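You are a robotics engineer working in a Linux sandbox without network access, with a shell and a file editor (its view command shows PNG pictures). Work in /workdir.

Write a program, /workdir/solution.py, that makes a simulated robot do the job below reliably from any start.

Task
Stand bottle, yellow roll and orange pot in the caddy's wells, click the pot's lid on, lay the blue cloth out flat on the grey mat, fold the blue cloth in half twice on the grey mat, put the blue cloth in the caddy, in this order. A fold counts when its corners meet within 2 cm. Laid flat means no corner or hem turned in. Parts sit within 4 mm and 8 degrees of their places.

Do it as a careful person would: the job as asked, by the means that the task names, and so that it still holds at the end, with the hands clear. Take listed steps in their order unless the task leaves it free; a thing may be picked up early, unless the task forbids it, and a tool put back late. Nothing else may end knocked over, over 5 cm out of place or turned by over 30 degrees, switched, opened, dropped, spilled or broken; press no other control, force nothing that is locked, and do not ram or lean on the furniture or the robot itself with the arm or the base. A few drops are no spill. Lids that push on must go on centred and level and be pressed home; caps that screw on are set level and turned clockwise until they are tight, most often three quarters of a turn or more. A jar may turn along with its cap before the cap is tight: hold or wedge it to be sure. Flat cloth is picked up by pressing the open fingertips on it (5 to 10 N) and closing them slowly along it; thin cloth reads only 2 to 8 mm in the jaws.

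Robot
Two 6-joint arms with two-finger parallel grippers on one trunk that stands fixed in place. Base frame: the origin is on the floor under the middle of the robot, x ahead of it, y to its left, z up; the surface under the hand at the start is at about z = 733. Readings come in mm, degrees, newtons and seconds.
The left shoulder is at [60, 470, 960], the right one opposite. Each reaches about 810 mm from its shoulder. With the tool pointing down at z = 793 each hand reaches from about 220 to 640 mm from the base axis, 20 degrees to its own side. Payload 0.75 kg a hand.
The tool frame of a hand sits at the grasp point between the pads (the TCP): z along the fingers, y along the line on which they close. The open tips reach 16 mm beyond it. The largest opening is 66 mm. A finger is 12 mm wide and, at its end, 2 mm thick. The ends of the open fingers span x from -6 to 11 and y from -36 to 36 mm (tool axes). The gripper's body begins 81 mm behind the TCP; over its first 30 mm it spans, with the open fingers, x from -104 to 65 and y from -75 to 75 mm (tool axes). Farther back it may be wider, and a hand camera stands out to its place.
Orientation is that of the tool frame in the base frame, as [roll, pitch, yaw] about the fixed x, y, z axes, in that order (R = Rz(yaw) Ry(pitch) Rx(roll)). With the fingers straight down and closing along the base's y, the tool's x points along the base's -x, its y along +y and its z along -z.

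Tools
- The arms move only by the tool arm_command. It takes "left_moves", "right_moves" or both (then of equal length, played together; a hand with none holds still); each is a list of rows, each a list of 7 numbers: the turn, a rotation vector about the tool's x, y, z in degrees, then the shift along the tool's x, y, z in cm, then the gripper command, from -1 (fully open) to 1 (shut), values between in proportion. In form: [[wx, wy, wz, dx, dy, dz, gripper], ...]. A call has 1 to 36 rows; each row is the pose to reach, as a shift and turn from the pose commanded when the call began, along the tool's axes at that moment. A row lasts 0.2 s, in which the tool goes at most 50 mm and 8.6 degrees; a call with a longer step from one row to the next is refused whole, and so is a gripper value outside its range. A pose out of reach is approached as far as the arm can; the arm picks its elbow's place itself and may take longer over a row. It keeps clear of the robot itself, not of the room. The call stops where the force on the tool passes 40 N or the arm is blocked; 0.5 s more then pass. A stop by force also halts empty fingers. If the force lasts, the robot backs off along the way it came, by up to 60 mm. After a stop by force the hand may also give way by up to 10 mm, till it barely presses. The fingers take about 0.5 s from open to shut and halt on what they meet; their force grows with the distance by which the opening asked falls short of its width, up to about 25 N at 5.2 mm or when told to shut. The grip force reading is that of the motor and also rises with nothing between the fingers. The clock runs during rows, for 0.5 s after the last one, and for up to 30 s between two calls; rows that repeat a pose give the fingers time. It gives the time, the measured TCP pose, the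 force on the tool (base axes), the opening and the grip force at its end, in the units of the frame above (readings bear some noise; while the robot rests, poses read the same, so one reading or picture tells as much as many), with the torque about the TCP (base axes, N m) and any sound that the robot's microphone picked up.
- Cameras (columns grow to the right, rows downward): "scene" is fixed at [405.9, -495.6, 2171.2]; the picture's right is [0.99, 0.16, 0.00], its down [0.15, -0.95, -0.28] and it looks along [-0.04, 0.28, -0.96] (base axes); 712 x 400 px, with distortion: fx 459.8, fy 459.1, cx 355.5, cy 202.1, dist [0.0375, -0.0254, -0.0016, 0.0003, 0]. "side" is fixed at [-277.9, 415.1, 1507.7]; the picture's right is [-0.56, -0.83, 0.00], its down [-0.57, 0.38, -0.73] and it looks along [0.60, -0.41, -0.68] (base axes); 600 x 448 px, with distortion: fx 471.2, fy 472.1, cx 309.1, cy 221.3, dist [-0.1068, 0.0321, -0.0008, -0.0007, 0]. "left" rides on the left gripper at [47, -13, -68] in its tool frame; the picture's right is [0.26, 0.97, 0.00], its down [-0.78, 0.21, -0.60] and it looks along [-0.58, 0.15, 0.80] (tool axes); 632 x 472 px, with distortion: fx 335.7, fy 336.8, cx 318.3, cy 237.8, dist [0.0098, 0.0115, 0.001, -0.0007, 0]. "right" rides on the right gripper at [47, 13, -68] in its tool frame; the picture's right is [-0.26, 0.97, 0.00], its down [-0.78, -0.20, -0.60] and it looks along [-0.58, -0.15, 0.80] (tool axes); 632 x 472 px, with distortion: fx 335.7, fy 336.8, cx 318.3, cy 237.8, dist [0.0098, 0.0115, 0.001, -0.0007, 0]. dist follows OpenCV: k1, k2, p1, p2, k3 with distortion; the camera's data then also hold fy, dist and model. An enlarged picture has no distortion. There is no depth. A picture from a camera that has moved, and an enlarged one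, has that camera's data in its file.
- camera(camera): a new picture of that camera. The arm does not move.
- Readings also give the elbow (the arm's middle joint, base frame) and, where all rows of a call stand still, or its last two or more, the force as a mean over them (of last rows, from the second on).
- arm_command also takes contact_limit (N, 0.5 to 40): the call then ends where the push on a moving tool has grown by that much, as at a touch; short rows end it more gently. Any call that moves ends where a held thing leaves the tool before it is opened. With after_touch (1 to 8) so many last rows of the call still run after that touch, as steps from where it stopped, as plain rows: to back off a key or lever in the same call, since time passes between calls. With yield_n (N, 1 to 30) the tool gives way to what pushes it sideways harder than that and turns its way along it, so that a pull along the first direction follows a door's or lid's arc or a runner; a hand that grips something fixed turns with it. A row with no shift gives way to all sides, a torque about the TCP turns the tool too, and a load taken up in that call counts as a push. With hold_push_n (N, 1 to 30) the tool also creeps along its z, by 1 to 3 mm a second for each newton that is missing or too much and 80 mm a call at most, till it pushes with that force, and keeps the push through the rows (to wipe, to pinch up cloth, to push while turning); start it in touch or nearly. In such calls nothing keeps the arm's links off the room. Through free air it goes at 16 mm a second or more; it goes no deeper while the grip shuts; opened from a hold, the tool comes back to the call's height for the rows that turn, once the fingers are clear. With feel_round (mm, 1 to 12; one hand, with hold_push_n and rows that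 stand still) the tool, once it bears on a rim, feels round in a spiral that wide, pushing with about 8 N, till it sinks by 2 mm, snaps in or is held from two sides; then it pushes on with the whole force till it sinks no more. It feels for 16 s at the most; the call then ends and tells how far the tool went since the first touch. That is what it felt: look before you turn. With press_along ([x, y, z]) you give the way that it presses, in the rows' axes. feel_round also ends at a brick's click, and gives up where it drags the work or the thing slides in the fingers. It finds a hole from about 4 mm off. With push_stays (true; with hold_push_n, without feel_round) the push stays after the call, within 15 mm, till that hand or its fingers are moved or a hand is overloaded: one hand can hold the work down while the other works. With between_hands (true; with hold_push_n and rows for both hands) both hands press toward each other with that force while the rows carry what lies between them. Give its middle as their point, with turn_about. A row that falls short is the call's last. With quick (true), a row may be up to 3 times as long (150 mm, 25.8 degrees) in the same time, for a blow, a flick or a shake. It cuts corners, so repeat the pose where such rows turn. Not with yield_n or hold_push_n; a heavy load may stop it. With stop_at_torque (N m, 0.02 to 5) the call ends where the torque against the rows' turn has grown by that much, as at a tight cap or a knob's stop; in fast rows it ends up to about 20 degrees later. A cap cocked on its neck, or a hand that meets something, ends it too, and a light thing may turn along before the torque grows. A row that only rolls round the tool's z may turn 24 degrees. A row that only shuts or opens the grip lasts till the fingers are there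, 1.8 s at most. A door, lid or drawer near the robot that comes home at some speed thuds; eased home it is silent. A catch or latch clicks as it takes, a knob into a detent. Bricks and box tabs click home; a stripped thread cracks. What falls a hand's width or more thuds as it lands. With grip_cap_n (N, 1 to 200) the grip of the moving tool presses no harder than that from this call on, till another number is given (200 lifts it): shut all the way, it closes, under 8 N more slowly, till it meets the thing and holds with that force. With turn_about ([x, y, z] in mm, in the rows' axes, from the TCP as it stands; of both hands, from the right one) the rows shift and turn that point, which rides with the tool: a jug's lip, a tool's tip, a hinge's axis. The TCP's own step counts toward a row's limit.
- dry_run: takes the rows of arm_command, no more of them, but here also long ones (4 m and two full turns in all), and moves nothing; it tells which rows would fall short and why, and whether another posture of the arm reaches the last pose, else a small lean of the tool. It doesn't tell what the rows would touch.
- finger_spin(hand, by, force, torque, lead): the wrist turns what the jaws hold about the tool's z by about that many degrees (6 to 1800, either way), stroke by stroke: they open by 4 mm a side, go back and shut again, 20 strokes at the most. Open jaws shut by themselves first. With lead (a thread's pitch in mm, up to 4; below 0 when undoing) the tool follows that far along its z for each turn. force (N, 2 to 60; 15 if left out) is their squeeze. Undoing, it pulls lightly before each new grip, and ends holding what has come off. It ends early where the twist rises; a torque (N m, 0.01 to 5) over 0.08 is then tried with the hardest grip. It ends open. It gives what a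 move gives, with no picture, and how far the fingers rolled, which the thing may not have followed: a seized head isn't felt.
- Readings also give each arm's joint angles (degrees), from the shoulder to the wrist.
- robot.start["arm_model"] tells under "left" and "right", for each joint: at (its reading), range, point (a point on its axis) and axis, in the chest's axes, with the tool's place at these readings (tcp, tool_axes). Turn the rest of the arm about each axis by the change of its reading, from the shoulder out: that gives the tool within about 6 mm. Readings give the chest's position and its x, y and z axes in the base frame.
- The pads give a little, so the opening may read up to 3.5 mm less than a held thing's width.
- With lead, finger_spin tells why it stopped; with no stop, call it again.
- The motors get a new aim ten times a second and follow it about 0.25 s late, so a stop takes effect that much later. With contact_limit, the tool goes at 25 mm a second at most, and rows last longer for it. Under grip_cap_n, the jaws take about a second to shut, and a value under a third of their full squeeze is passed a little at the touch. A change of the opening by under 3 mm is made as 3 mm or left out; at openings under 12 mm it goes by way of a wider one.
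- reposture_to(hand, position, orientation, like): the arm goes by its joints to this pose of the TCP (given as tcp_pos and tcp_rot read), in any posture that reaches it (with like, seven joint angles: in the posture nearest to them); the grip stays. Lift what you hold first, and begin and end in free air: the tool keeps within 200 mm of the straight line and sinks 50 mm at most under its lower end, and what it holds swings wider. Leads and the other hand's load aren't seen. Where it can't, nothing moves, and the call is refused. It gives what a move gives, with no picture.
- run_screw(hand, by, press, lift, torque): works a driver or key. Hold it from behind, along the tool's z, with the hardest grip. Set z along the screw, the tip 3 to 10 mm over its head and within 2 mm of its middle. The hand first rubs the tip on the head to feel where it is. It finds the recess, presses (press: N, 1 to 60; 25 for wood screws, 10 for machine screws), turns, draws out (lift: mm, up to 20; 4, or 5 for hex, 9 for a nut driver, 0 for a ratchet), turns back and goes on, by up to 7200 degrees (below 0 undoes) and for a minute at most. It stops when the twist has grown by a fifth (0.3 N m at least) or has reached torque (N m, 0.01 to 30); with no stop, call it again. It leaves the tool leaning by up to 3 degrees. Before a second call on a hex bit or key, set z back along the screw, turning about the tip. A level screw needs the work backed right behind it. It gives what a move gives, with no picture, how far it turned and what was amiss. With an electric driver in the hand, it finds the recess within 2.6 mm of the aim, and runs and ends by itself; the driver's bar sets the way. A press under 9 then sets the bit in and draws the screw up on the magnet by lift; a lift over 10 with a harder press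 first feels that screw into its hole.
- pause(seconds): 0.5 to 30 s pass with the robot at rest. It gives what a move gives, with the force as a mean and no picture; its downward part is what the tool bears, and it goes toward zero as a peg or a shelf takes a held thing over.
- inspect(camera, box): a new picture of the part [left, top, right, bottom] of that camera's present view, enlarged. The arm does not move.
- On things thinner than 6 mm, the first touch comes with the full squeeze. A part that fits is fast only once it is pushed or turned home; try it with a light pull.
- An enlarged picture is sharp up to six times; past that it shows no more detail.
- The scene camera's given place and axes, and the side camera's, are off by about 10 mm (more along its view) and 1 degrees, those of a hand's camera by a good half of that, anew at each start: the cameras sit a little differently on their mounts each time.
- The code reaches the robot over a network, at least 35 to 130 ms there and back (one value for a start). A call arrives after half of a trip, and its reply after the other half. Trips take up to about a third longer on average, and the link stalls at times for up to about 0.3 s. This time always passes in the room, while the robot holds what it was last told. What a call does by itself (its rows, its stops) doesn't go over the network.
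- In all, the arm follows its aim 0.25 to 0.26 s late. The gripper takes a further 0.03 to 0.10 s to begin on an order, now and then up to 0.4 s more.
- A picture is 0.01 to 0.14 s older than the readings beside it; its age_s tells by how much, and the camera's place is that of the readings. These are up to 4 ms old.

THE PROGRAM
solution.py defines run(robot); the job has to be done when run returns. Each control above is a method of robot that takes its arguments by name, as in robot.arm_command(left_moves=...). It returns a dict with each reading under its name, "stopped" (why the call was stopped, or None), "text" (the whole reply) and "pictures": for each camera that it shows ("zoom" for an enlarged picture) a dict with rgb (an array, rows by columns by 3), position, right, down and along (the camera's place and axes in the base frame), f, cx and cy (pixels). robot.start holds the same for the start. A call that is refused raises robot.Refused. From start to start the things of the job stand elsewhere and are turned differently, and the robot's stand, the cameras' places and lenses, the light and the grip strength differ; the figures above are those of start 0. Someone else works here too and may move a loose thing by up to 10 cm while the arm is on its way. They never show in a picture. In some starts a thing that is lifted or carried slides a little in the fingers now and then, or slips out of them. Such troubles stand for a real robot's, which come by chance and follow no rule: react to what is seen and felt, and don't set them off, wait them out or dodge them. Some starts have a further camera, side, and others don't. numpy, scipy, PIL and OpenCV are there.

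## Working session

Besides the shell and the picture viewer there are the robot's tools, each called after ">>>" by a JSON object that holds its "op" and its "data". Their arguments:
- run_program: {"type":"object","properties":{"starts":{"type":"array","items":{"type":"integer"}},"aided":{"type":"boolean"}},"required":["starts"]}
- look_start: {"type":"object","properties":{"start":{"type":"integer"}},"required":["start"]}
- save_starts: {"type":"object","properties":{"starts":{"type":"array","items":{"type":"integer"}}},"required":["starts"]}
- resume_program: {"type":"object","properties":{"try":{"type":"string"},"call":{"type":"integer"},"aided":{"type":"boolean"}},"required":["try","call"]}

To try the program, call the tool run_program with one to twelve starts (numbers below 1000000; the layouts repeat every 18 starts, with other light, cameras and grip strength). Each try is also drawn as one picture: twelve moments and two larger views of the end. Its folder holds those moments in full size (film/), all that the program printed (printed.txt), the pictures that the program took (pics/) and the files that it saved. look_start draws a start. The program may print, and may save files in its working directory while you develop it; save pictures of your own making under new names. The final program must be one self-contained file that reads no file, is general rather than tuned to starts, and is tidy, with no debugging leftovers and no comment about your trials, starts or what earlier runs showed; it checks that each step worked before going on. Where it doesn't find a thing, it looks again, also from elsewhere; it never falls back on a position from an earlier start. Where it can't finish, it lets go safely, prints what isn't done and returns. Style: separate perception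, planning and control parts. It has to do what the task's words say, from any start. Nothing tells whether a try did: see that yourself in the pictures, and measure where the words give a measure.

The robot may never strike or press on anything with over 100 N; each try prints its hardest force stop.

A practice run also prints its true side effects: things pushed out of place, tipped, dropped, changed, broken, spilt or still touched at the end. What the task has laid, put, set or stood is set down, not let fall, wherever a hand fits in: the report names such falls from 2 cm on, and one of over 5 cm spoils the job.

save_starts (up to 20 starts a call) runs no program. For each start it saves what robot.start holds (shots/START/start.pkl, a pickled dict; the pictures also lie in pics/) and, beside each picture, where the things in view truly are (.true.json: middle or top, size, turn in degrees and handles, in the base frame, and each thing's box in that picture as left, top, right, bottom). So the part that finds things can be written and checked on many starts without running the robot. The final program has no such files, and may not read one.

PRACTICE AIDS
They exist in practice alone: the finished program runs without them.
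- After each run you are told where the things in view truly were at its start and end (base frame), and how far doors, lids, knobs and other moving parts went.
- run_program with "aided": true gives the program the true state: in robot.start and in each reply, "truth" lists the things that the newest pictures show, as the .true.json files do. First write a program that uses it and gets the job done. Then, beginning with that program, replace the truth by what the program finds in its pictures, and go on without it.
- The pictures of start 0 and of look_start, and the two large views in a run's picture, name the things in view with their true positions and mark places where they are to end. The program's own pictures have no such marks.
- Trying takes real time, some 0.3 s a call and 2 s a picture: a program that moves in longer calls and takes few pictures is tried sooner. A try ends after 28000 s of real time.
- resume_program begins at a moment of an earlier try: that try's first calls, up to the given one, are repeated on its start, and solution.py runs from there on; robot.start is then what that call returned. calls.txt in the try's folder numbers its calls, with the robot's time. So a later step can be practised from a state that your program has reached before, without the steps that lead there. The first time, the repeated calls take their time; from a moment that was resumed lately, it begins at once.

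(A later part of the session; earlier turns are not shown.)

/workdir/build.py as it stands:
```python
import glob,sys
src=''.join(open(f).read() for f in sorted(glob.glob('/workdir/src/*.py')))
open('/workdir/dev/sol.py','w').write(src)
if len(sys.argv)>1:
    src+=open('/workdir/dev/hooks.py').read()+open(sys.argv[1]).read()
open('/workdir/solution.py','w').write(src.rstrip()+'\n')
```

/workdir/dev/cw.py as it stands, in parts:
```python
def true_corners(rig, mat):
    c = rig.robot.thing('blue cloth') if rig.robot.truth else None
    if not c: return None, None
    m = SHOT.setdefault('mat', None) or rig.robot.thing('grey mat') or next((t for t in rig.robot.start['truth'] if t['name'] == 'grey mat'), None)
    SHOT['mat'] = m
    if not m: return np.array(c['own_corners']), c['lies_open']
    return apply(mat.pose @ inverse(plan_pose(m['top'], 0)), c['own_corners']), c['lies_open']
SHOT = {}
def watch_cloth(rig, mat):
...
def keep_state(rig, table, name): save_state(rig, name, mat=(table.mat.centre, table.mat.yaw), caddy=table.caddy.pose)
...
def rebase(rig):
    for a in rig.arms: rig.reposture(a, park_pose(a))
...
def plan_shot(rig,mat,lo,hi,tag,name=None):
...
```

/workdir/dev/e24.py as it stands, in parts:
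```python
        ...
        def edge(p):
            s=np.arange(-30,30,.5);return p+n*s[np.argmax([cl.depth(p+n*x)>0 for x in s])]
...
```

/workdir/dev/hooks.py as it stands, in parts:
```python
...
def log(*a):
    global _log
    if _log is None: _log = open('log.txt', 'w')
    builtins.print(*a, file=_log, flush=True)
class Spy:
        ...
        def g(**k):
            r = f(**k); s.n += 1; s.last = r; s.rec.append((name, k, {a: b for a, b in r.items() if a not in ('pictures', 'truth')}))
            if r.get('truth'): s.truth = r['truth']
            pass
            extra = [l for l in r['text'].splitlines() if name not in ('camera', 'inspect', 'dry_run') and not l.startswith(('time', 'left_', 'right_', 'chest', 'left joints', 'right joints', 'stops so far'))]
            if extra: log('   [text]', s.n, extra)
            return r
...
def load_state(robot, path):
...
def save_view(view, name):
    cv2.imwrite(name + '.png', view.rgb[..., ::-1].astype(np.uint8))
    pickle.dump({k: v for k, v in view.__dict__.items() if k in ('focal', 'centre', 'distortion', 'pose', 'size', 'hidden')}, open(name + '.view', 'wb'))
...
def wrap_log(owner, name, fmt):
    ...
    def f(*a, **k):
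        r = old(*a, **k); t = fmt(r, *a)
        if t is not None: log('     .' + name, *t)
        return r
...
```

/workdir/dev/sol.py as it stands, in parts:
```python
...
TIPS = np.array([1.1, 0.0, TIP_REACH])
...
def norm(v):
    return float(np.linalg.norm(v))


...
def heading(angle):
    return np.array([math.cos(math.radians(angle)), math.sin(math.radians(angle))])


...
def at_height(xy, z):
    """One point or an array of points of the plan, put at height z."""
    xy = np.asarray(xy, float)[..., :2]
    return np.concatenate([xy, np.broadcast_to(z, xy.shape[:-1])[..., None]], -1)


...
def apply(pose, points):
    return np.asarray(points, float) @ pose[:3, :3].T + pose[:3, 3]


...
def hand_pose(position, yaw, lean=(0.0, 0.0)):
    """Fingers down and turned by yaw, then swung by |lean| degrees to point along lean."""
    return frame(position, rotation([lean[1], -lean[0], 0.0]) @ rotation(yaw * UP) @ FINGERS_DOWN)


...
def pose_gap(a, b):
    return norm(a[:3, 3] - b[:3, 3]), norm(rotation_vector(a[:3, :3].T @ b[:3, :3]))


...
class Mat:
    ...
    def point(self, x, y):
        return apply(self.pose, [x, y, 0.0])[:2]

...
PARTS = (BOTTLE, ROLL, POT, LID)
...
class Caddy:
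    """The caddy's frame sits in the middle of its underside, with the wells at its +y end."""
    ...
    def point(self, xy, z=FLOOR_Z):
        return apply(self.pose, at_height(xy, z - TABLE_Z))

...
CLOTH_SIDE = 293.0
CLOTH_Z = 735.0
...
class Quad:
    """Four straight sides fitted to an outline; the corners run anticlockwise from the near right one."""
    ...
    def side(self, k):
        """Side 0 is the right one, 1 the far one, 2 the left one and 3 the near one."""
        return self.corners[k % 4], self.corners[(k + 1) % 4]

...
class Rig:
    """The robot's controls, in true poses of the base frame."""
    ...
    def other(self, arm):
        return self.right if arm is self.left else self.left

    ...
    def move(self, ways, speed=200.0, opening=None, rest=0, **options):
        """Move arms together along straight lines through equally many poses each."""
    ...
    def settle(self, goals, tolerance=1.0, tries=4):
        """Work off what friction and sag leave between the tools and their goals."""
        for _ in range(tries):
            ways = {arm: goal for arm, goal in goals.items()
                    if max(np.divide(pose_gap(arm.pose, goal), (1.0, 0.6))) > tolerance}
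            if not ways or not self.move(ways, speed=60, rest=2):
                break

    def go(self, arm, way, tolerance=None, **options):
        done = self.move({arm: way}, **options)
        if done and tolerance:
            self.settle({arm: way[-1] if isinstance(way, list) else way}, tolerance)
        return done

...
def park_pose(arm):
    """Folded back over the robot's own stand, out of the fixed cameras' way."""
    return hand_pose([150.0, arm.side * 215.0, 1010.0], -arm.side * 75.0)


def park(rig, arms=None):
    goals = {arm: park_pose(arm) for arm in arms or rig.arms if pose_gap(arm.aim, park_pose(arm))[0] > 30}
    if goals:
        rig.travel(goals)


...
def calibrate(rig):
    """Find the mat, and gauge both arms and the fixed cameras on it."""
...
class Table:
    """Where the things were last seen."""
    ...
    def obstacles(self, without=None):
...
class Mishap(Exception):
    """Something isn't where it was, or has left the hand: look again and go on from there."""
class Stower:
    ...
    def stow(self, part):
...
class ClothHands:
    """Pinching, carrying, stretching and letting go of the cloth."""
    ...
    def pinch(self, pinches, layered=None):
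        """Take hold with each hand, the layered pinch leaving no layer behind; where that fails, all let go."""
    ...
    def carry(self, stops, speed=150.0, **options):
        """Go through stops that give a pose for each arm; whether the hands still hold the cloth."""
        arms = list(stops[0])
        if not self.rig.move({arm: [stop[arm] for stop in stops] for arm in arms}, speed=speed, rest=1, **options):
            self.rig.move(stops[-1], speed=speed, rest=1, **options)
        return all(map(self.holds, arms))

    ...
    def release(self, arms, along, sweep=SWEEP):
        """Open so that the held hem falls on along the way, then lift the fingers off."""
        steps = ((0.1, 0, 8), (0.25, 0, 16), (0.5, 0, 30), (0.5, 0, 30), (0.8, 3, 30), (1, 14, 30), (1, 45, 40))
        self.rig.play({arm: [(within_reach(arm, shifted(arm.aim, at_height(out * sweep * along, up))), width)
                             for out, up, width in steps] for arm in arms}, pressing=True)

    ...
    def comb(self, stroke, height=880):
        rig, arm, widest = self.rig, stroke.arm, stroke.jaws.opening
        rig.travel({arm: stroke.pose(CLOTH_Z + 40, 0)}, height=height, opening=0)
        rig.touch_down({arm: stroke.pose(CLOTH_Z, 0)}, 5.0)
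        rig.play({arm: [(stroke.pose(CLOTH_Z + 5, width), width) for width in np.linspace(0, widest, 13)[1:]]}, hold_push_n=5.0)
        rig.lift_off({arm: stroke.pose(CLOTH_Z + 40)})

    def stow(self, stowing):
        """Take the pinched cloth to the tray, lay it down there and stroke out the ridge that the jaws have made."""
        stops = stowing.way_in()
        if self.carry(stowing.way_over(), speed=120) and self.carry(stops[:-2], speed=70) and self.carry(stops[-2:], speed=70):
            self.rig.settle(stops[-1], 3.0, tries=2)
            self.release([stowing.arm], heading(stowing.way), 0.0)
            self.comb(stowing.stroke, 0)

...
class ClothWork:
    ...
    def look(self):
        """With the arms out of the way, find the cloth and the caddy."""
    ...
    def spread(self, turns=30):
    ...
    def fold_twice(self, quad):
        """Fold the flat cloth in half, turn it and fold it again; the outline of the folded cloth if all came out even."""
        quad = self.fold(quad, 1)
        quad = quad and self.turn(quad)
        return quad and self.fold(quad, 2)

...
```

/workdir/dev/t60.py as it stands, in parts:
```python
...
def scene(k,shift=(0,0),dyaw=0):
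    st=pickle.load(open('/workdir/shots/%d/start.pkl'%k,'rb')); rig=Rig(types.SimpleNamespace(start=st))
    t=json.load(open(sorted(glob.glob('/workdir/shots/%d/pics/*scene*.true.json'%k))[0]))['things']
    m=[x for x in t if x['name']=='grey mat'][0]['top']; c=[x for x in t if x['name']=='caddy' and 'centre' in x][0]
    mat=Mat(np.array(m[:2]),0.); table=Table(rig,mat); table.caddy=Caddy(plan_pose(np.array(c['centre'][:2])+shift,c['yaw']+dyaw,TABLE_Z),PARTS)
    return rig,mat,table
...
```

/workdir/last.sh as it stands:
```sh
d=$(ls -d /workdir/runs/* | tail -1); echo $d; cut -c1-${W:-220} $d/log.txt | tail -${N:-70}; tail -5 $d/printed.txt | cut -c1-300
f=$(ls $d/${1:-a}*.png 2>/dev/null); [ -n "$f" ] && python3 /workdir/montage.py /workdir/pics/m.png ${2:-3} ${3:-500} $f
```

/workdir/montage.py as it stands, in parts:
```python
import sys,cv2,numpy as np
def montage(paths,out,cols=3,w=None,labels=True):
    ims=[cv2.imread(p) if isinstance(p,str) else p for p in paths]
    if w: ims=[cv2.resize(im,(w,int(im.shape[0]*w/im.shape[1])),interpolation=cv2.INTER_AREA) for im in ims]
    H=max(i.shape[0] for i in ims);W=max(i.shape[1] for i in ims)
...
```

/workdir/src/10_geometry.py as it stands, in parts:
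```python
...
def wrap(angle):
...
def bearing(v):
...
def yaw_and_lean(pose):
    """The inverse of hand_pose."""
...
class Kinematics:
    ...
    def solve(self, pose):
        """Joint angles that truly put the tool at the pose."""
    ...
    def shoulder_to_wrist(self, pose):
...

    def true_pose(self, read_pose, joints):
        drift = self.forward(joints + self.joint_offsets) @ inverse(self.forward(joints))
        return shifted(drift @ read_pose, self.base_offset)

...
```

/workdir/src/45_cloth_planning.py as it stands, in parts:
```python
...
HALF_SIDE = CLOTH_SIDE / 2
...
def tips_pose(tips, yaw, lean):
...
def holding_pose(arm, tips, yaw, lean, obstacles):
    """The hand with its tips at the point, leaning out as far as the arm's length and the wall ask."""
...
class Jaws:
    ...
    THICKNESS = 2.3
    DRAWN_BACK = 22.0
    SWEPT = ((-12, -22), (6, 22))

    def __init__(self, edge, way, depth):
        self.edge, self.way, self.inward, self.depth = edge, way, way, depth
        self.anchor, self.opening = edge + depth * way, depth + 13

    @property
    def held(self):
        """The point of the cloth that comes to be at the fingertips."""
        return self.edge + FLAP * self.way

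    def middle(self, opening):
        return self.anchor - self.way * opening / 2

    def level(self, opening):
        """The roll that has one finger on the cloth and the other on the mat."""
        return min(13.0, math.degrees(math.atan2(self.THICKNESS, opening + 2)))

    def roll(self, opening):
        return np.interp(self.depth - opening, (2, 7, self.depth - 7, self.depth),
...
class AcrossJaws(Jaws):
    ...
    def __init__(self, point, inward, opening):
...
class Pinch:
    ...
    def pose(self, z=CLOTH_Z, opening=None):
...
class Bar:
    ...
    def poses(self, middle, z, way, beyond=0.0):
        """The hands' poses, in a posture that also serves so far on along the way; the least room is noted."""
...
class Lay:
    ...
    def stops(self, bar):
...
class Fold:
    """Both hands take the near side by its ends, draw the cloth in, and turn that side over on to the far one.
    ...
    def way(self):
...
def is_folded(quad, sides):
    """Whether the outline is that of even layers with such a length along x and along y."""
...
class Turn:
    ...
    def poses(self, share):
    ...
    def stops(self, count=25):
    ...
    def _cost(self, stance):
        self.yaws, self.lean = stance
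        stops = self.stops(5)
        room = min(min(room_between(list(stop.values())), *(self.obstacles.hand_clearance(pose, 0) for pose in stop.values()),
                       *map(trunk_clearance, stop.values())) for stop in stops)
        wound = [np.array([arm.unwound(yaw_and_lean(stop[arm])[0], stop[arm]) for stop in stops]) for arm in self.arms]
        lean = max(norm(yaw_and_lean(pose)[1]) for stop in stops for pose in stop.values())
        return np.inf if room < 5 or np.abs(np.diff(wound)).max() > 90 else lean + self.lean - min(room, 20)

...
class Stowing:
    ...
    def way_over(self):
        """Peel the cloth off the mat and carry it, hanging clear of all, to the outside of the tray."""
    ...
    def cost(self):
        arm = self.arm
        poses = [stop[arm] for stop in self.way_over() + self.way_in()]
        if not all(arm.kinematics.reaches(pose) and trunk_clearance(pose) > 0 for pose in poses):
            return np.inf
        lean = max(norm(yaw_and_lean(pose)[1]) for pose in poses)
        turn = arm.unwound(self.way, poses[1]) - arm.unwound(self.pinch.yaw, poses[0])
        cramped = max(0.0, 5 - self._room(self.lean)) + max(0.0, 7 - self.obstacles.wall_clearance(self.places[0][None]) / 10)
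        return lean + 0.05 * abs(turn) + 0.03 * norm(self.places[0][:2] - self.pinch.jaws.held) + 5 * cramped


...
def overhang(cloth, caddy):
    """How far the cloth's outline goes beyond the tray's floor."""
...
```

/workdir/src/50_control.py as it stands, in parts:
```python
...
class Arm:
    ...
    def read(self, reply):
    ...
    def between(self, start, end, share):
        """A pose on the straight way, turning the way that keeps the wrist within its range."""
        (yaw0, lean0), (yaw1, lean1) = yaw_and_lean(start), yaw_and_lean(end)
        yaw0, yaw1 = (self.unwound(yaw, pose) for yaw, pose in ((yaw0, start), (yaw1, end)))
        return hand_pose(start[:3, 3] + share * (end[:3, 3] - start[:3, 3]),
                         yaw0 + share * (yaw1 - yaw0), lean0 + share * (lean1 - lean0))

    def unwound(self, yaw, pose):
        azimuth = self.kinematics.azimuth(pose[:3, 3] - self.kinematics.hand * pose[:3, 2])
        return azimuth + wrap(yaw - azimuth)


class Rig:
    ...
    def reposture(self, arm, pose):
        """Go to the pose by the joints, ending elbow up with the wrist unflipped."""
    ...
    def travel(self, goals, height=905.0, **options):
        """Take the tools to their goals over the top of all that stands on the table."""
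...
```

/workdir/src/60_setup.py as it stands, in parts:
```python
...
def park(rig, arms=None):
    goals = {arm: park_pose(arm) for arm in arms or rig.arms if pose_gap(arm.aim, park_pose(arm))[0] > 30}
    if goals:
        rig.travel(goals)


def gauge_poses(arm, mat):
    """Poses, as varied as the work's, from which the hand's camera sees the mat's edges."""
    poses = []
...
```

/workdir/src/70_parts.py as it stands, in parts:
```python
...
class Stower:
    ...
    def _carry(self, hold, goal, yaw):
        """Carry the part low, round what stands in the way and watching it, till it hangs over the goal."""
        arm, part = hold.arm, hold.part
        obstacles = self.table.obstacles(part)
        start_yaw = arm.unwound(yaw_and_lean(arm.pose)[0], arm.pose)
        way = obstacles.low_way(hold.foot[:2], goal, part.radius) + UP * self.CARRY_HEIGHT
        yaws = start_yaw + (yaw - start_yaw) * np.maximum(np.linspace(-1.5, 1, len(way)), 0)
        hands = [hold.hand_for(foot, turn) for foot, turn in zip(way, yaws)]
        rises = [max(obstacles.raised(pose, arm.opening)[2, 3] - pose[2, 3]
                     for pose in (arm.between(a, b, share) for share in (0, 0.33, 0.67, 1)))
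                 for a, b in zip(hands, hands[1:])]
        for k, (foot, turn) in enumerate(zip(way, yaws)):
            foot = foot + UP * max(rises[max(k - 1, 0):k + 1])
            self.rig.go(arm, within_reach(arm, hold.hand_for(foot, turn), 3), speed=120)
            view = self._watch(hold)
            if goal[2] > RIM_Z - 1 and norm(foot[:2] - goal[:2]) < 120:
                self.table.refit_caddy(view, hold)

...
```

```bash
cd /workdir && python3 - <<'EOF'
import re
def sub(p,a,b):
    s=open(p).read(); assert s.count(a)==1,(p,a,s.count(a)); open(p,'w').write(s.replace(a,b))
p='src/50_control.py'
sub(p,'''        (yaw0, lean0), (yaw1, lean1) = yaw_and_lean(start), yaw_and_lean(end)
        yaw0, yaw1 = (self.unwound(yaw, pose) for yaw, pose in ((yaw0, start), (yaw1, end)))
''','''        (yaw0, lean0), (yaw1, lean1) = ((self.kinematics.wound_yaw(pose), yaw_and_lean(pose)[1]) for pose in (start, end))
''')
sub(p,'''
    def unwound(self, yaw, pose):
        azimuth = self.kinematics.azimuth(pose[:3, 3] - self.kinematics.hand * pose[:3, 2])
        return azimuth + wrap(yaw - azimuth)
''','''
    @property
    def twisted(self):
        """Whether the joints have come to another posture than the one that all moves are planned in."""
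        return np.abs(self.joints - self.kinematics.solve(self.pose)).max() > 45
''')
sub('src/10_geometry.py','''    def true_pose(self''','''    def wound_yaw(self, pose):
        """The tool's yaw, with the full turn more or less that the wrist's range asks for."""
        rough = bearing(self.shoulder_to_wrist(pose)) - self.signs[5] * self.solve(pose)[5]
        return rough + wrap(yaw_and_lean(pose)[0] - rough)

    def true_pose(self''')
p='src/45_cloth_planning.py'
sub(p,"np.array([arm.unwound(yaw_and_lean(stop[arm])[0], stop[arm]) for stop in stops])","np.array([arm.kinematics.wound_yaw(stop[arm]) for stop in stops])")
sub(p,"arm.unwound(self.way, poses[1]) - arm.unwound(self.pinch.yaw, poses[0])","arm.kinematics.wound_yaw(poses[1]) - arm.kinematics.wound_yaw(poses[0])")
sub('src/70_parts.py',"arm.unwound(yaw_and_lean(arm.pose)[0], arm.pose)","arm.kinematics.wound_yaw(arm.pose)")
sub('src/60_setup.py','''        rig.travel(goals)
''','''        rig.travel(goals)
    for arm in goals:
        if arm.twisted:
            rig.reposture(arm, goals[arm])
''')
EOF
python3 build.py; cat dev/t60.py | head -30; cat > dev/t62.py <<'EOF'
from t60 import *
EOF
```

```text
from util import *
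import time,types
def scene(k,shift=(0,0),dyaw=0):
    st=pickle.load(open('/workdir/shots/%d/start.pkl'%k,'rb')); rig=Rig(types.SimpleNamespace(start=st))
    t=json.load(open(sorted(glob.glob('/workdir/shots/%d/pics/*scene*.true.json'%k))[0]))['things']
    m=[x for x in t if x['name']=='grey mat'][0]['top']; c=[x for x in t if x['name']=='caddy' and 'centre' in x][0]
    mat=Mat(np.array(m[:2]),0.); table=Table(rig,mat); table.caddy=Caddy(plan_pose(np.array(c['centre'][:2])+shift,c['yaw']+dyaw,TABLE_Z),PARTS)
    return rig,mat,table
if __name__=='__main__':
  for k in range(18):
    rig,mat,table=scene(k); ob=table.obstacles(); t0=time.time()
    flat=Quad(Cloth(flat_place(mat)+rectangle(HALF_SIDE,HALF_SIDE))); f=Fold(flat,1,mat); ok1=f.plan(rig.arms,ob)
    strip=Quad(Cloth(f.target.mean(0)-(73,0)+rectangle(73,HALF_SIDE))); tn=plan_turn(rig.arms,strip,mat,ob)
    centre=np.array([near_edge(mat)+10+73,tn.goal[1] if tn else 0]); corner=centre+73; t1=time.time()
    brinks=[Brink(rig.right,mat,turn,ob) for turn in (-90,180,90)]
    S=[list(b.shoves(centre,corner)) for b in brinks]; cost,(stops,outw)=cheapest(s for x in S for s in x); t2=time.time()
    last=apply(stops[-1][rig.right],TIPS)[:2]; O=last+103*outw
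    p=next(filter(None,(b.plan_pinch(last,O) for b in brinks))); s=plan_stowing(p,table.caddy,ob)
    wells=bearing(table.caddy.point((0,0))-table.caddy.point(TRAY_CENTRE)); both=[Stowing(p,table.caddy,wells+t,ob).cost() for t in (45,-45)]
    print(k,ok1,tn and tn.goal,[len(x) for x in S],'cost %.0f'%cost,'O',(O-mat.centre).round(),'lean',p.lean,len(stops),'| way',s and round(wrap(s.way)),s and s.lean,s and round(s._room(s.lean)),np.array(both),'t %.1f %.1f %.1f'%(t1-t0,t2-t1,time.time()-t2))
```

```bash
cd /workdir/dev && cat > t62.py <<'EOF'
from t60 import *
rig,mat,table=scene(0)
for a in rig.arms:
    k=a.kinematics; print(k.limits.tolist(), k.signs, a.twisted, a.joints, k.solve(a.pose))
    for yaw in (-170,-90,0,60,120,170):
        for lean in ((0,0),(0,30),(30,0)):
            T=hand_pose([400,a.side*100,760],yaw,np.array(lean,float)); print(a.name,yaw,lean,'%.0f'%k.wound_yaw(T),'az %.0f'%k.azimuth(T[:3,3]),'j6 %.0f'%k.solve(T)[5],end=' | ')
        print()
EOF
python3 t62.py; python3 t60.py
```

```text
[[-175.0, 175.0], [-104.0, 70.0], [2.0, 178.0], [-175.0, 175.0], [-105.0, 126.0], [-175.0, 175.0]] [-1.  1.  1. -1.  1. -1.] False [23.2  6.7 93.1  0.  81.5 23.1] [23.2  6.6 93.1 -0.  81.4 23. ]
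left -170 (0, 0) -170 az -47 j6 -123 | left -170 (0, 30) -170 az -47 j6 -114 | left -170 (30, 0) -170 az -47 j6 -75 | 
left -90 (0, 0) -90 az -47 j6 -43 | left -90 (0, 30) -90 az -47 j6 -34 | left -90 (30, 0) -90 az -47 j6 5 | 
left 0 (0, 0) 0 az -47 j6 47 | left 0 (0, 30) 0 az -47 j6 56 | left 0 (30, 0) 0 az -47 j6 95 | 
left 60 (0, 0) 60 az -47 j6 107 | left 60 (0, 30) 60 az -47 j6 116 | left 60 (30, 0) 60 az -47 j6 155 | 
left 120 (0, 0) 120 az -47 j6 167 | left 120 (0, 30) 120 az -47 j6 176 | left 120 (30, 0) -240 az -47 j6 -145 | 
left 170 (0, 0) -190 az -47 j6 -143 | left 170 (0, 30) -190 az -47 j6 -134 | left 170 (30, 0) -190 az -47 j6 -95 | 
[[-175.0, 175.0], [-104.0, 70.0], [2.0, 178.0], [-175.0, 175.0], [-105.0, 126.0], [-175.0, 175.0]] [1. 1. 1. 1. 1. 1.] False [56.9 39.8 44.1  0.  97.5 56.4] [56.8 39.8 44.3  0.  97.4 56.4]
right -170 (0, 0) 190 az 47 j6 -143 | right -170 (0, 30) -170 az 47 j6 168 | right -170 (30, 0) 190 az 47 j6 -95 | 
right -90 (0, 0) -90 az 47 j6 137 | right -90 (0, 30) -90 az 47 j6 88 | right -90 (30, 0) 270 az 47 j6 -175 | 
right 0 (0, 0) 0 az 47 j6 47 | right 0 (0, 30) 0 az 47 j6 -2 | right 0 (30, 0) -0 az 47 j6 95 | 
right 60 (0, 0) 60 az 47 j6 -13 | right 60 (0, 30) 60 az 47 j6 -62 | right 60 (30, 0) 60 az 47 j6 35 | 
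right 120 (0, 0) 120 az 47 j6 -73 | right 120 (0, 30) 120 az 47 j6 -122 | right 120 (30, 0) 120 az 47 j6 -25 | 
right 170 (0, 0) 170 az 47 j6 -123 | right 170 (0, 30) 170 az 47 j6 -172 | right 170 (30, 0) 170 az 47 j6 -75 | 
0 True [446.5   0. ] [27, 14, 0] cost 13 O [  80. -217.] lean 0 48 | way 6 0 8 [43.  37.2] t 1.5 1.7 0.3
1 True [461.5   0. ] [26, 15, 0] cost 13 O [   0. -217.] lean 0 44 | way 95 0 8 [ inf 34.1] t 1.2 1.2 0.3
2 True [461.5   0. ] [7, 15, 0] cost 22 O [ -80. -217.] lean 4 38 | way -132 4 8 [33.  47.6] t 1.2 0.8 0.2
3 True [461.5   0. ] [21, 15, 0] cost 13 O [  30. -217.] lean 0 46 | way -88 0 8 [25.2 14.4] t 1.1 1.1 0.2
4 True [446.5   0. ] [15, 24, 10] cost 18 O [ -20. -217.] lean 0 49 | way -101 4 8 [7.7 inf] t 1.1 1.8 0.2
5 True [461.5   0. ] [21, 15, 0] cost 18 O [ -80. -217.] lean 4 38 | way -107 0 8 [12.5  3.4] t 1.3 1.2 0.2
6 True [461.5   0. ] [6, 15, 0] cost 27 O [-217.    0.] lean 16 38 | way 142 4 8 [40.1 41.7] t 1.2 0.9 0.2
7 True [461.5   0. ] [26, 15, 0] cost 13 O [ -10. -217.] lean 0 43 | way -118 4 8 [10.7 46.2] t 1.2 1.2 0.2
8 True [461.5   0. ] [21, 15, 0] cost 13 O [ -10. -217.] lean 0 43 | way 82 0 8 [ inf 33.6] t 1.2 1.3 0.2
9 True [461.5   0. ] [19, 14, 0] cost 13 O [  30. -217.] lean 0 46 | way 39 0 8 [40.1 39.8] t 1.8 1.3 0.2
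10 True [446.5   0. ] [2, 19, 2] cost 36 O [-130. -217.] lean 4 47 | way -48 4 8 [ 7.5 26. ] t 1.1 1.6 0.2
11 True [461.5   0. ] [12, 15, 0] cost 13 O [ -70. -217.] lean 0 39 | way -24 0 8 [21.  8.] t 1.5 1.0 0.2
12 True [446.5   0. ] [27, 19, 2] cost 16 O [ -30. -217.] lean 0 44 | way -30 0 8 [20.9  8.1] t 1.0 1.7 0.2
13 True [461.5   0. ] [9, 20, 0] cost 16 O [  60. -217.] lean 0 51 | way -134 0 8 [21.  13.9] t 1.2 1.6 0.2
14 True [461.5   0. ] [26, 15, 0] cost 13 O [ -10. -217.] lean 0 43 | way -113 4 8 [ 17.5 108. ] t 1.1 1.6 0.2
15 True [461.5   0. ] [26, 15, 0] cost 13 O [ -10. -217.] lean 0 43 | way -138 4 8 [25.  26.4] t 1.1 1.2 0.2
16 True [511.5   0. ] [19, 21, 0] cost 11 O [-217.   20.] lean 0 36 | way 7 0 8 [42.8 33.8] t 1.1 0.8 0.2
17 True [461.5   0. ] [21, 15, 0] cost 22 O [  30. -217.] lean 0 46 | way -47 0 8 [28.1 19.9] t 1.1 1.1 0.2
```

```bash
cd /workdir && cat > dev/ed.py <<'EOF'
def sub(p,a,b):
    p='/workdir/src/'+[f for f in __import__('os').listdir('/workdir/src') if f.startswith(p)][0]
    s=open(p).read(); assert s.count(a)==1,(p,a,s.count(a)); open(p,'w').write(s.replace(a,b))
EOF
cd dev && python3 - <<'EOF'
from ed import sub
sub('60','''    goals = {arm: park_pose(arm) for arm in arms or rig.arms if pose_gap(arm.aim, park_pose(arm))[0] > 30}
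    if goals:
        rig.travel(goals)
    for arm in goals:
        if arm.twisted:
            rig.reposture(arm, goals[arm])
''','''    goals = {arm: park_pose(arm) for arm in arms or rig.arms if pose_gap(arm.aim, park_pose(arm))[0] > 30}
    if goals and not rig.travel(goals):
        rig.travel(goals)
    for arm, goal in goals.items():
        if arm.twisted:
            rig.reposture(arm, goal)
''')
sub('50','''    def other(self, arm):
        return self.right if arm is self.left else self.left
''','''    @property
    def strained(self):
        """Whether the last move was stopped by too much force."""
        return "force on the tool passed" in self.reply["text"]
''')
sub('50','''        self.heard = ""
''','''        self.reply, self.heard = robot.start, ""
''')
sub('80','''        arms = list(stops[0])
        if not self.rig.move({arm: [stop[arm] for stop in stops] for arm in arms}, speed=speed, rest=1, **options):
            self.rig.move(stops[-1], speed=speed, rest=1, **options)
        return all(map(self.holds, arms))
''','''        rig, arms = self.rig, list(stops[0])
        if not rig.move({arm: [stop[arm] for stop in stops] for arm in arms}, speed=speed, rest=1, **options):
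            if rig.strained and arms[0] is rig.left:
                self._draw_off_mat(arms)
                raise Mishap("the cloth has caught on the mat")
            rig.move(stops[-1], speed=speed, rest=1, **options)
        return all(map(self.holds, arms))

    def _draw_off_mat(self, arms):
        """Free a cloth that can't be lifted by sliding it off the mat's left side."""
        rig, arm = self.rig, self.rig.left
        lows = {hand: holding_pose(hand, at_height(hand.tips, CLOTH_Z + 9), *yaw_and_lean(hand.aim), self.table.obstacles())
                for hand in arms}
        rig.move(lows, speed=60, pressing=True)
        if rig.right in arms:
            self.release([rig.right], heading(0), 0.0)
            park(rig, [rig.right])
        rig.go(arm, tips_pose(at_height(self.table.mat.point(340 - self.table.mat.centre[0], 440), CLOTH_Z + 9), 0.0, np.zeros(2)),
               speed=60, pressing=True)
        self.release([arm], heading(90))
''')
sub('80','''    def __init__(self, rig):
        self.rig = rig
''','''    def __init__(self, rig, table):
        self.rig, self.table = rig, table
''')
sub('80','ClothHands(rig)','ClothHands(rig, table)')
sub('80','''        if self.carry(stowing.way_over(), speed=120) and self.carry(stops[:-2], speed=70) and self.carry(stops[-2:], speed=70):
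            self.rig.settle(stops[-1], 3.0, tries=2)
            self.release([stowing.arm], heading(stowing.way), 0.0)
            self.comb(stowing.stroke, 0)
''','''        self.carry(stowing.way_over(), speed=120)
        self.carry(stops[:-2], speed=70)
        held = self.carry(stops[-2:], speed=70)
        self.rig.settle(stops[-1], 3.0, tries=2)
        self.release([stowing.arm], heading(stowing.way), 0.0)
        if held:
            self.comb(stowing.stroke, 0)
''')
sub('80','''            quad = self.fold_twice(self.spread())
            if quad and self.stow(quad):
                return
            print("The cloth is not neatly folded; spreading it again")
''','''            try:
                quad = self.fold_twice(self.spread())
                if quad and self.stow(quad):
                    return
                print("The cloth is not neatly folded; spreading it again")
            except Mishap as mishap:
                print(f"{mishap}; spreading it again")
''')
EOF
cd ..; grep -n "\.other(" src/*; cat src/00_head.py; grep -n "Mishap\|Failure" src/* | grep class
```

```text
"""Pack the cleaning caddy.

The bottle, the roll and the pot are stood in their wells, the lid is clicked on,
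and the cloth is spread on the mat, folded twice and laid in the caddy's tray.
Lengths are in mm, angles in degrees, forces in N.
"""
import itertools
import math

import cv2
import numpy as np
from scipy import ndimage
from scipy.optimize import least_squares
from scipy.spatial.transform import Rotation

TABLE_Z = 730.0
MAT_Z = 733.0
MAT_SIDE = 370.0
TIP_REACH = 16.0
TIPS = np.array([1.1, 0.0, TIP_REACH])
PADS = np.array([1.1, 0.0, 8.0])
FULL_OPENING = 66.0
# Cuts through a finger, in tool axes: z, least and greatest x, least and greatest distance from the jaw's face.
FINGER_SECTIONS = ((TIP_REACH, -4, 6.2, 0, 2), (1, -9.3, 9.1, 0.5, 9.5), (-14, -14.5, 12, 1, 17),
                   (-30, -20.5, 15, 2, 23), (-45, -26, 18, 3, 28))


class Failure(Exception):
    """A step that could not be done."""


src/00_head.py:28:class Failure(Exception):
src/70_parts.py:111:class Mishap(Exception):
```

```bash
cd /workdir/dev && python3 - <<'EOF'
from ed import sub
sub('70','''class Mishap(Exception):
    """Something isn't where it was, or has left the hand: look again and go on from there."""


''','')
sub('00','''    """A step that could not be done."""
''','''    """A step that could not be done."""


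class Mishap(Exception):
    """Something isn't where it was, or has left the hand: look again and go on from there."""
''')
EOF
cp multi.py multi_old.py; cat > multi.py <<'EOF'
exec(open('/workdir/dev/cw.py').read())
import json
_run=run; _cal=calibrate; TURNS=20; ROUNDS=3; LATE=2300
def rec(kind,**k):
    with open('rec.jsonl','a') as f: f.write(json.dumps(dict(kind=kind,n=SHOT['rig'].robot.n,round=SHOT.get('round'),**{a:np.asarray(b).round(1).tolist() if isinstance(b,np.ndarray) else b for a,b in k.items()}))+'\n')
def run(robot):
    robot=Spy(robot); g=globals(); t0=time.time()
    def cal(rig):
        mat=_cal(rig); watch_cloth(rig,mat); SHOT['rig']=rig; SHOT['M']=mat; return mat
    g['calibrate']=cal
    TC=lambda: true_corners(SHOT['rig'],SHOT['M'])[0]
    def T(kind,**k): robot.camera(camera='scene'); rec(kind,C=TC(),tips=np.array([a.tips for a in SHOT['rig'].arms]),open=[a.opening for a in SHOT['rig'].arms],**k)
    def look_rec(w,kind,**k):
        q=Quad(w.look()); rec(kind,C=TC(),quad=q.corners,view=SHOT['name'],blunt=q.blunt,wav=float(q.waviness),**k); return q
    old=Fold.aim_again
    def aim(s,cloth):
        was=s.target.copy(); old(s,cloth); log('     aim',(s.target-was).round().tolist()); os.remove('a_%s.png'%SHOT['name'])
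        rec('drawn',C=TC(),target=s.target,tips=np.array([a.tips for a in SHOT['rig'].arms]),open=[a.opening for a in SHOT['rig'].arms],layers=s.layers,edges=np.array([p.jaws.edge for p in s.pinches]),source=s.source,way=float(s.way))
    Fold.aim_again=aim
    wrap_log(None,'find_corner',lambda r,v,*a:save_view(v,'c_%03d'%robot.n))
    wrap_log(ClothWork,'_follow',lambda r,w,f,bar:(robot.n,r.tolist(),f.lifts))
    rel=ClothHands.release
    def release(h,arms,along,*a):
        f=SHOT.pop('fold',None); s=SHOT.pop('stowing',None)
        if f:
            c=f.target.mean(0); hw=norm(f.target[0]-f.target[1])/2+35
            C=plan_shot(h.rig,SHOT['M'],c-(180,hw),c+(40,hw),'held'); rec('held',C=C,target=f.target,tips=np.array([a.tips for a in arms]),lifts=f.lifts,layers=f.layers,view='w_%03d'%robot.n)
        if s: T('in',way=float(s.way),lean=int(s.lean),place=s.places[-1])
        rel(h,arms,along,*a)
        if f: T('released',layers=f.layers)
        if s: T('let')
    ClothHands.release=release
    fo=ClothWork._fold
    def _fold(w,f): SHOT['fold']=f; return fo(w,f)
    ClothWork._fold=_fold
    def folded(w,sides):
        kind={(HALF_SIDE,CLOTH_SIDE):'fold1',(CLOTH_SIDE,HALF_SIDE):'turned'}.get(sides,'fold2')
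        q=look_rec(w,kind); C=TC(); d=np.sort([norm(a-b) for a,b in itertools.combinations(C,2)]); gap=d[-1] if kind=='fold2' else d[1]
        log('RESULT',kind,'%.0f'%gap,'judged',is_folded(q,sides)); return q if gap<(32 if kind=='fold2' else 24) else None
    ClothWork._folded=folded
    sw=ClothHands.stow
    def stow(h,s): SHOT['stowing']=s; return sw(h,s)
    ClothHands.stow=stow
    sl=ClothHands.slide
    def slide(h,stops,opening=0.0):
        sl(h,stops,opening)
        if opening: T('shoved',goal=apply(stops[-1][h.rig.right],TIPS))
    ClothHands.slide=slide
    cs=cloth_share
    def share(v,P):
        r=cs(v,P); T('check',share=r,view='p_%03d'%robot.n,across=len(P)<500); return r
    g['cloth_share']=share
    pn=ClothHands.pinch
    def pinch(h,ps,*a):
        r=pn(h,ps,*a); rec('pinch',ok=bool(r),view=SHOT['name'],ps=[dict(arm=p.arm.name,edge=p.jaws.edge.tolist(),way=p.jaws.way.tolist(),depth=p.jaws.depth,yaw=float(p.yaw),lean=int(p.lean),got=SHOT['got'].get(p.arm.name)) for p in ps]); return r
    ClothHands.pinch=pinch
    lo=Rig.lift_off
    def lift_off(r,poses): lo(r,poses); SHOT.setdefault('got',{}).update({a.name:a.opening for a in poses})
    Rig.lift_off=lift_off
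    def pack(w):
        for n in range(ROUNDS):
            try:
                SHOT['round']=n; SHOT['folding']=0; keep_state(w.rig,w.table,'heap%d'%n); q=w.spread(TURNS); keep_state(w.rig,w.table,'flat%d'%n); SHOT['folding']=1
                rec('flat',C=TC(),quad=q.corners,view=SHOT['name'],open=true_corners(w.rig,w.mat)[1])
                q=w.fold_twice(q)
                if q:
                    keep_state(w.rig,w.table,'folded%d'%n); r=w.stow(q); q=look_rec(w,'stowed',caddy=w.table.caddy.pose.round(3).tolist(),ok=bool(r))
                    log('RESULT stow %.0f'%max(norm(a-b) for a,b in itertools.combinations(TC(),2)),r,'overhang %.0f'%overhang(q.cloth,w.table.caddy))
            except Mishap as m: log('Stopped: MISHAP',m)
            if time.time()-t0>LATE: break
    ClothWork.pack=pack
    pc=pack_caddy
    def pk(*a):
        try: pc(*a)
        except Exception:
            import traceback; log(traceback.format_exc()); raise
    g['pack_caddy']=pk
    _run(robot); log('END',robot.n,round(time.time()-t0))
EOF
cat > e90.py <<'EOF'
exec(open('/workdir/dev/multi.py').read())
_multi=run
def _run(robot):
    rig,more=load_state(robot._r,'/workdir/runs/078_start40/flat0.pkl'); rig.robot=robot; robot.n=487; mat=Mat(*more['mat']); table=Table(rig,mat); table.caddy=Caddy(more['caddy'],PARTS)
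    globals()['_cal']=lambda r:mat; calibrate(rig); rebase(rig); globals()['ROUNDS']=1
    ClothWork(rig,table).pack()
EOF
cd ..; python3 build.py dev/e90.py
```

```text
(no output)
```

>>> {"op": "resume_program", "data": {"try": "078_start40", "call": 487, "aided": true}}

```text
start 40: the program ran to its end; ended at 657 s after 73 calls; force stops 0; side effects: none; picture: runs/118_start40/film.png
truly, at the start (base frame, mm): caddy middle [445.0, -421.0, 745.0], turned 124.0 degrees; small cleaner bottle middle [378.0, 152.0, 782.0], turned -74.0 degrees; bag roll middle [413.0, 332.0, 772.0], turned -99.0 degrees; shard pot middle [305.0, 357.0, 760.0], turned 19.0 degrees; shard pot lid middle [272.0, 181.0, 743.0], turned -93.0 degrees; blue cloth middle [563.0, 232.0, 749.0], its own corners [[578.0, 329.0, 731.0], [577.0, 238.0, 731.0], [502.0, 91.0, 734.0], [646.0, 225.0, 732.0]], 27% lying open; grey mat top [425.0, -71.0, 733.0], turned -90.0 degrees; caddy top [474.0, -402.0, 734.0], turned 124.0 degrees
truly, at the end (base frame, mm): caddy middle [445.0, -421.0, 745.0], turned 124.0 degrees; small cleaner bottle middle [403.0, -535.0, 786.0], turned -1.0 degrees; bag roll middle [320.0, -411.0, 776.0], turned -117.0 degrees; shard pot middle [360.0, -471.0, 764.0], turned -17.0 degrees; shard pot lid middle [360.0, -471.0, 801.0], turned -71.0 degrees; blue cloth middle [425.0, -122.0, 736.0], its own corners [[531.0, -242.0, 734.0], [437.0, 32.0, 734.0], [459.0, 38.0, 741.0], [500.0, -248.0, 739.0]], 48% lying open; grey mat top [425.0, -71.0, 733.0], turned -90.0 degrees; caddy top [474.0, -401.0, 734.0], turned 124.0 degrees
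```

```bash
cd /workdir && sh last.sh 'a' 4 400
```

```text
/workdir/runs/118_start40
saved heap0 at call 489 real 2
LOOK 492 0.98 spread 1.01 diam 416 len [295. 288. 294. 295.] skew 2 blunt [ 1.8  1.5 -0.4  2.2] wav 2.7 c [ 15. -13.]
saved flat0 at call 492 real 5
     .pinch l y-89 l0 -> 1.9 r y90 l4 -> 1.1
LOOK 505 0.68 spread 0.36 diam 312 len [106. 291. 106. 296.] skew 3 blunt [0.  1.9 0.6 0.9] wav 1.1 c [-39. -27.] gaps [293. 398. 247. 245. 364. 290.] [[445, -240, 734], [445, 52, 741], [244, 69, 880], [247, -220, 880]]
     aim [[-6.0, -14.0], [-7.0, -16.0]]
     ._follow 508 [[-12.0, -2.5], [11.5, 4.5]] [0. 0.]
     ._follow 511 [[-10.5, -2.0], [22.5, 0.0]] [0. 0.]
     ._follow 515 [[-2.0, 1.5], [5.5, -1.0]] [3.6 3.6]
     ._follow 518 [[5.5, -5.0], [12.5, 2.5]] [3.6 3.6]
     ._follow 522 [[2.5, 1.5], [-2.0, 1.0]] [9. 9.]
     ._follow 525 [[0.0, 0.0], [11.5, 1.0]] [9. 9.]
     ._follow 529 [[5.0, -2.0], [-4.5, 0.0]] [12.4 12.4]
     ._follow 532 [[0.0, 0.0], [9.5, 2.5]] [12.4 12.4]
LOOK 559 0.48 spread 0.47 diam 326 len [132. 294. 129. 296.] skew 2 blunt [1.9 2.2 1.6 1.6] wav 22.0 c [ -5. -53.] gaps [290. 289.  32.  24. 287. 289.] [[538, -237, 734], [443, 36, 734], [465, 42, 741], [507, -243, 739]]
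RESULT fold1 32 judged False
END 559 254
```

```bash
cd /workdir && d=runs/118_start40; python3 montage.py pics/m.png 4 450 $d/a_*.png $d/t_*.png $d/c_50[78].png $d/c_51[01].png; ls $d; sed -n 1,200p $d/calls.txt | tail -75 | cut -c1-150 | head -40
```

```text
a_492.png
a_559.png
c_507.png
c_507.view
c_508.png
c_508.view
c_510.png
c_510.view
c_511.png
c_511.view
c_514.png
c_514.view
c_515.png
c_515.view
c_517.png
c_517.view
c_518.png
c_518.view
c_521.png
c_521.view
c_522.png
c_522.view
c_524.png
c_524.view
c_525.png
c_525.view
c_528.png
c_528.view
c_529.png
c_529.view
c_531.png
c_531.view
c_532.png
c_532.view
calls.txt
film
film.png
flat0.pkl
heap0.pkl
log.txt
pics
printed.txt
rec.jsonl
solution.py
t_533.png
v_492.png
v_492.view
v_505.png
v_505.view
v_559.png
v_559.view
w_533.png
w_533.view
126 145.9 s arm_command
127 147.1 s arm_command
128 148.3 s arm_command
129 148.4 s camera
130 150.8 s arm_command
131 152.0 s arm_command
132 153.2 s arm_command
133 154.2 s arm_command
134 155.2 s arm_command
135 155.3 s camera
136 156.4 s arm_command
137 156.5 s camera
138 157.6 s arm_command
139 157.7 s camera
140 158.8 s arm_command
141 158.9 s camera
142 160.0 s arm_command
143 160.1 s camera
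144 161.3 s arm_command
145 161.4 s camera
146 162.6 s arm_command
147 162.7 s camera
148 163.8 s arm_command
149 164.0 s camera
150 165.1 s arm_command
151 165.2 s camera
152 166.3 s arm_command
153 166.4 s camera
154 167.9 s arm_command
155 170.8 s arm_command
156 172.6 s arm_command
157 175.2 s arm_command
158 175.3 s inspect
159 175.4 s inspect
160 175.5 s inspect
161 181.7 s arm_command
162 181.8 s camera
163 183.1 s arm_command
164 184.3 s arm_command
165 185.5 s arm_command
```

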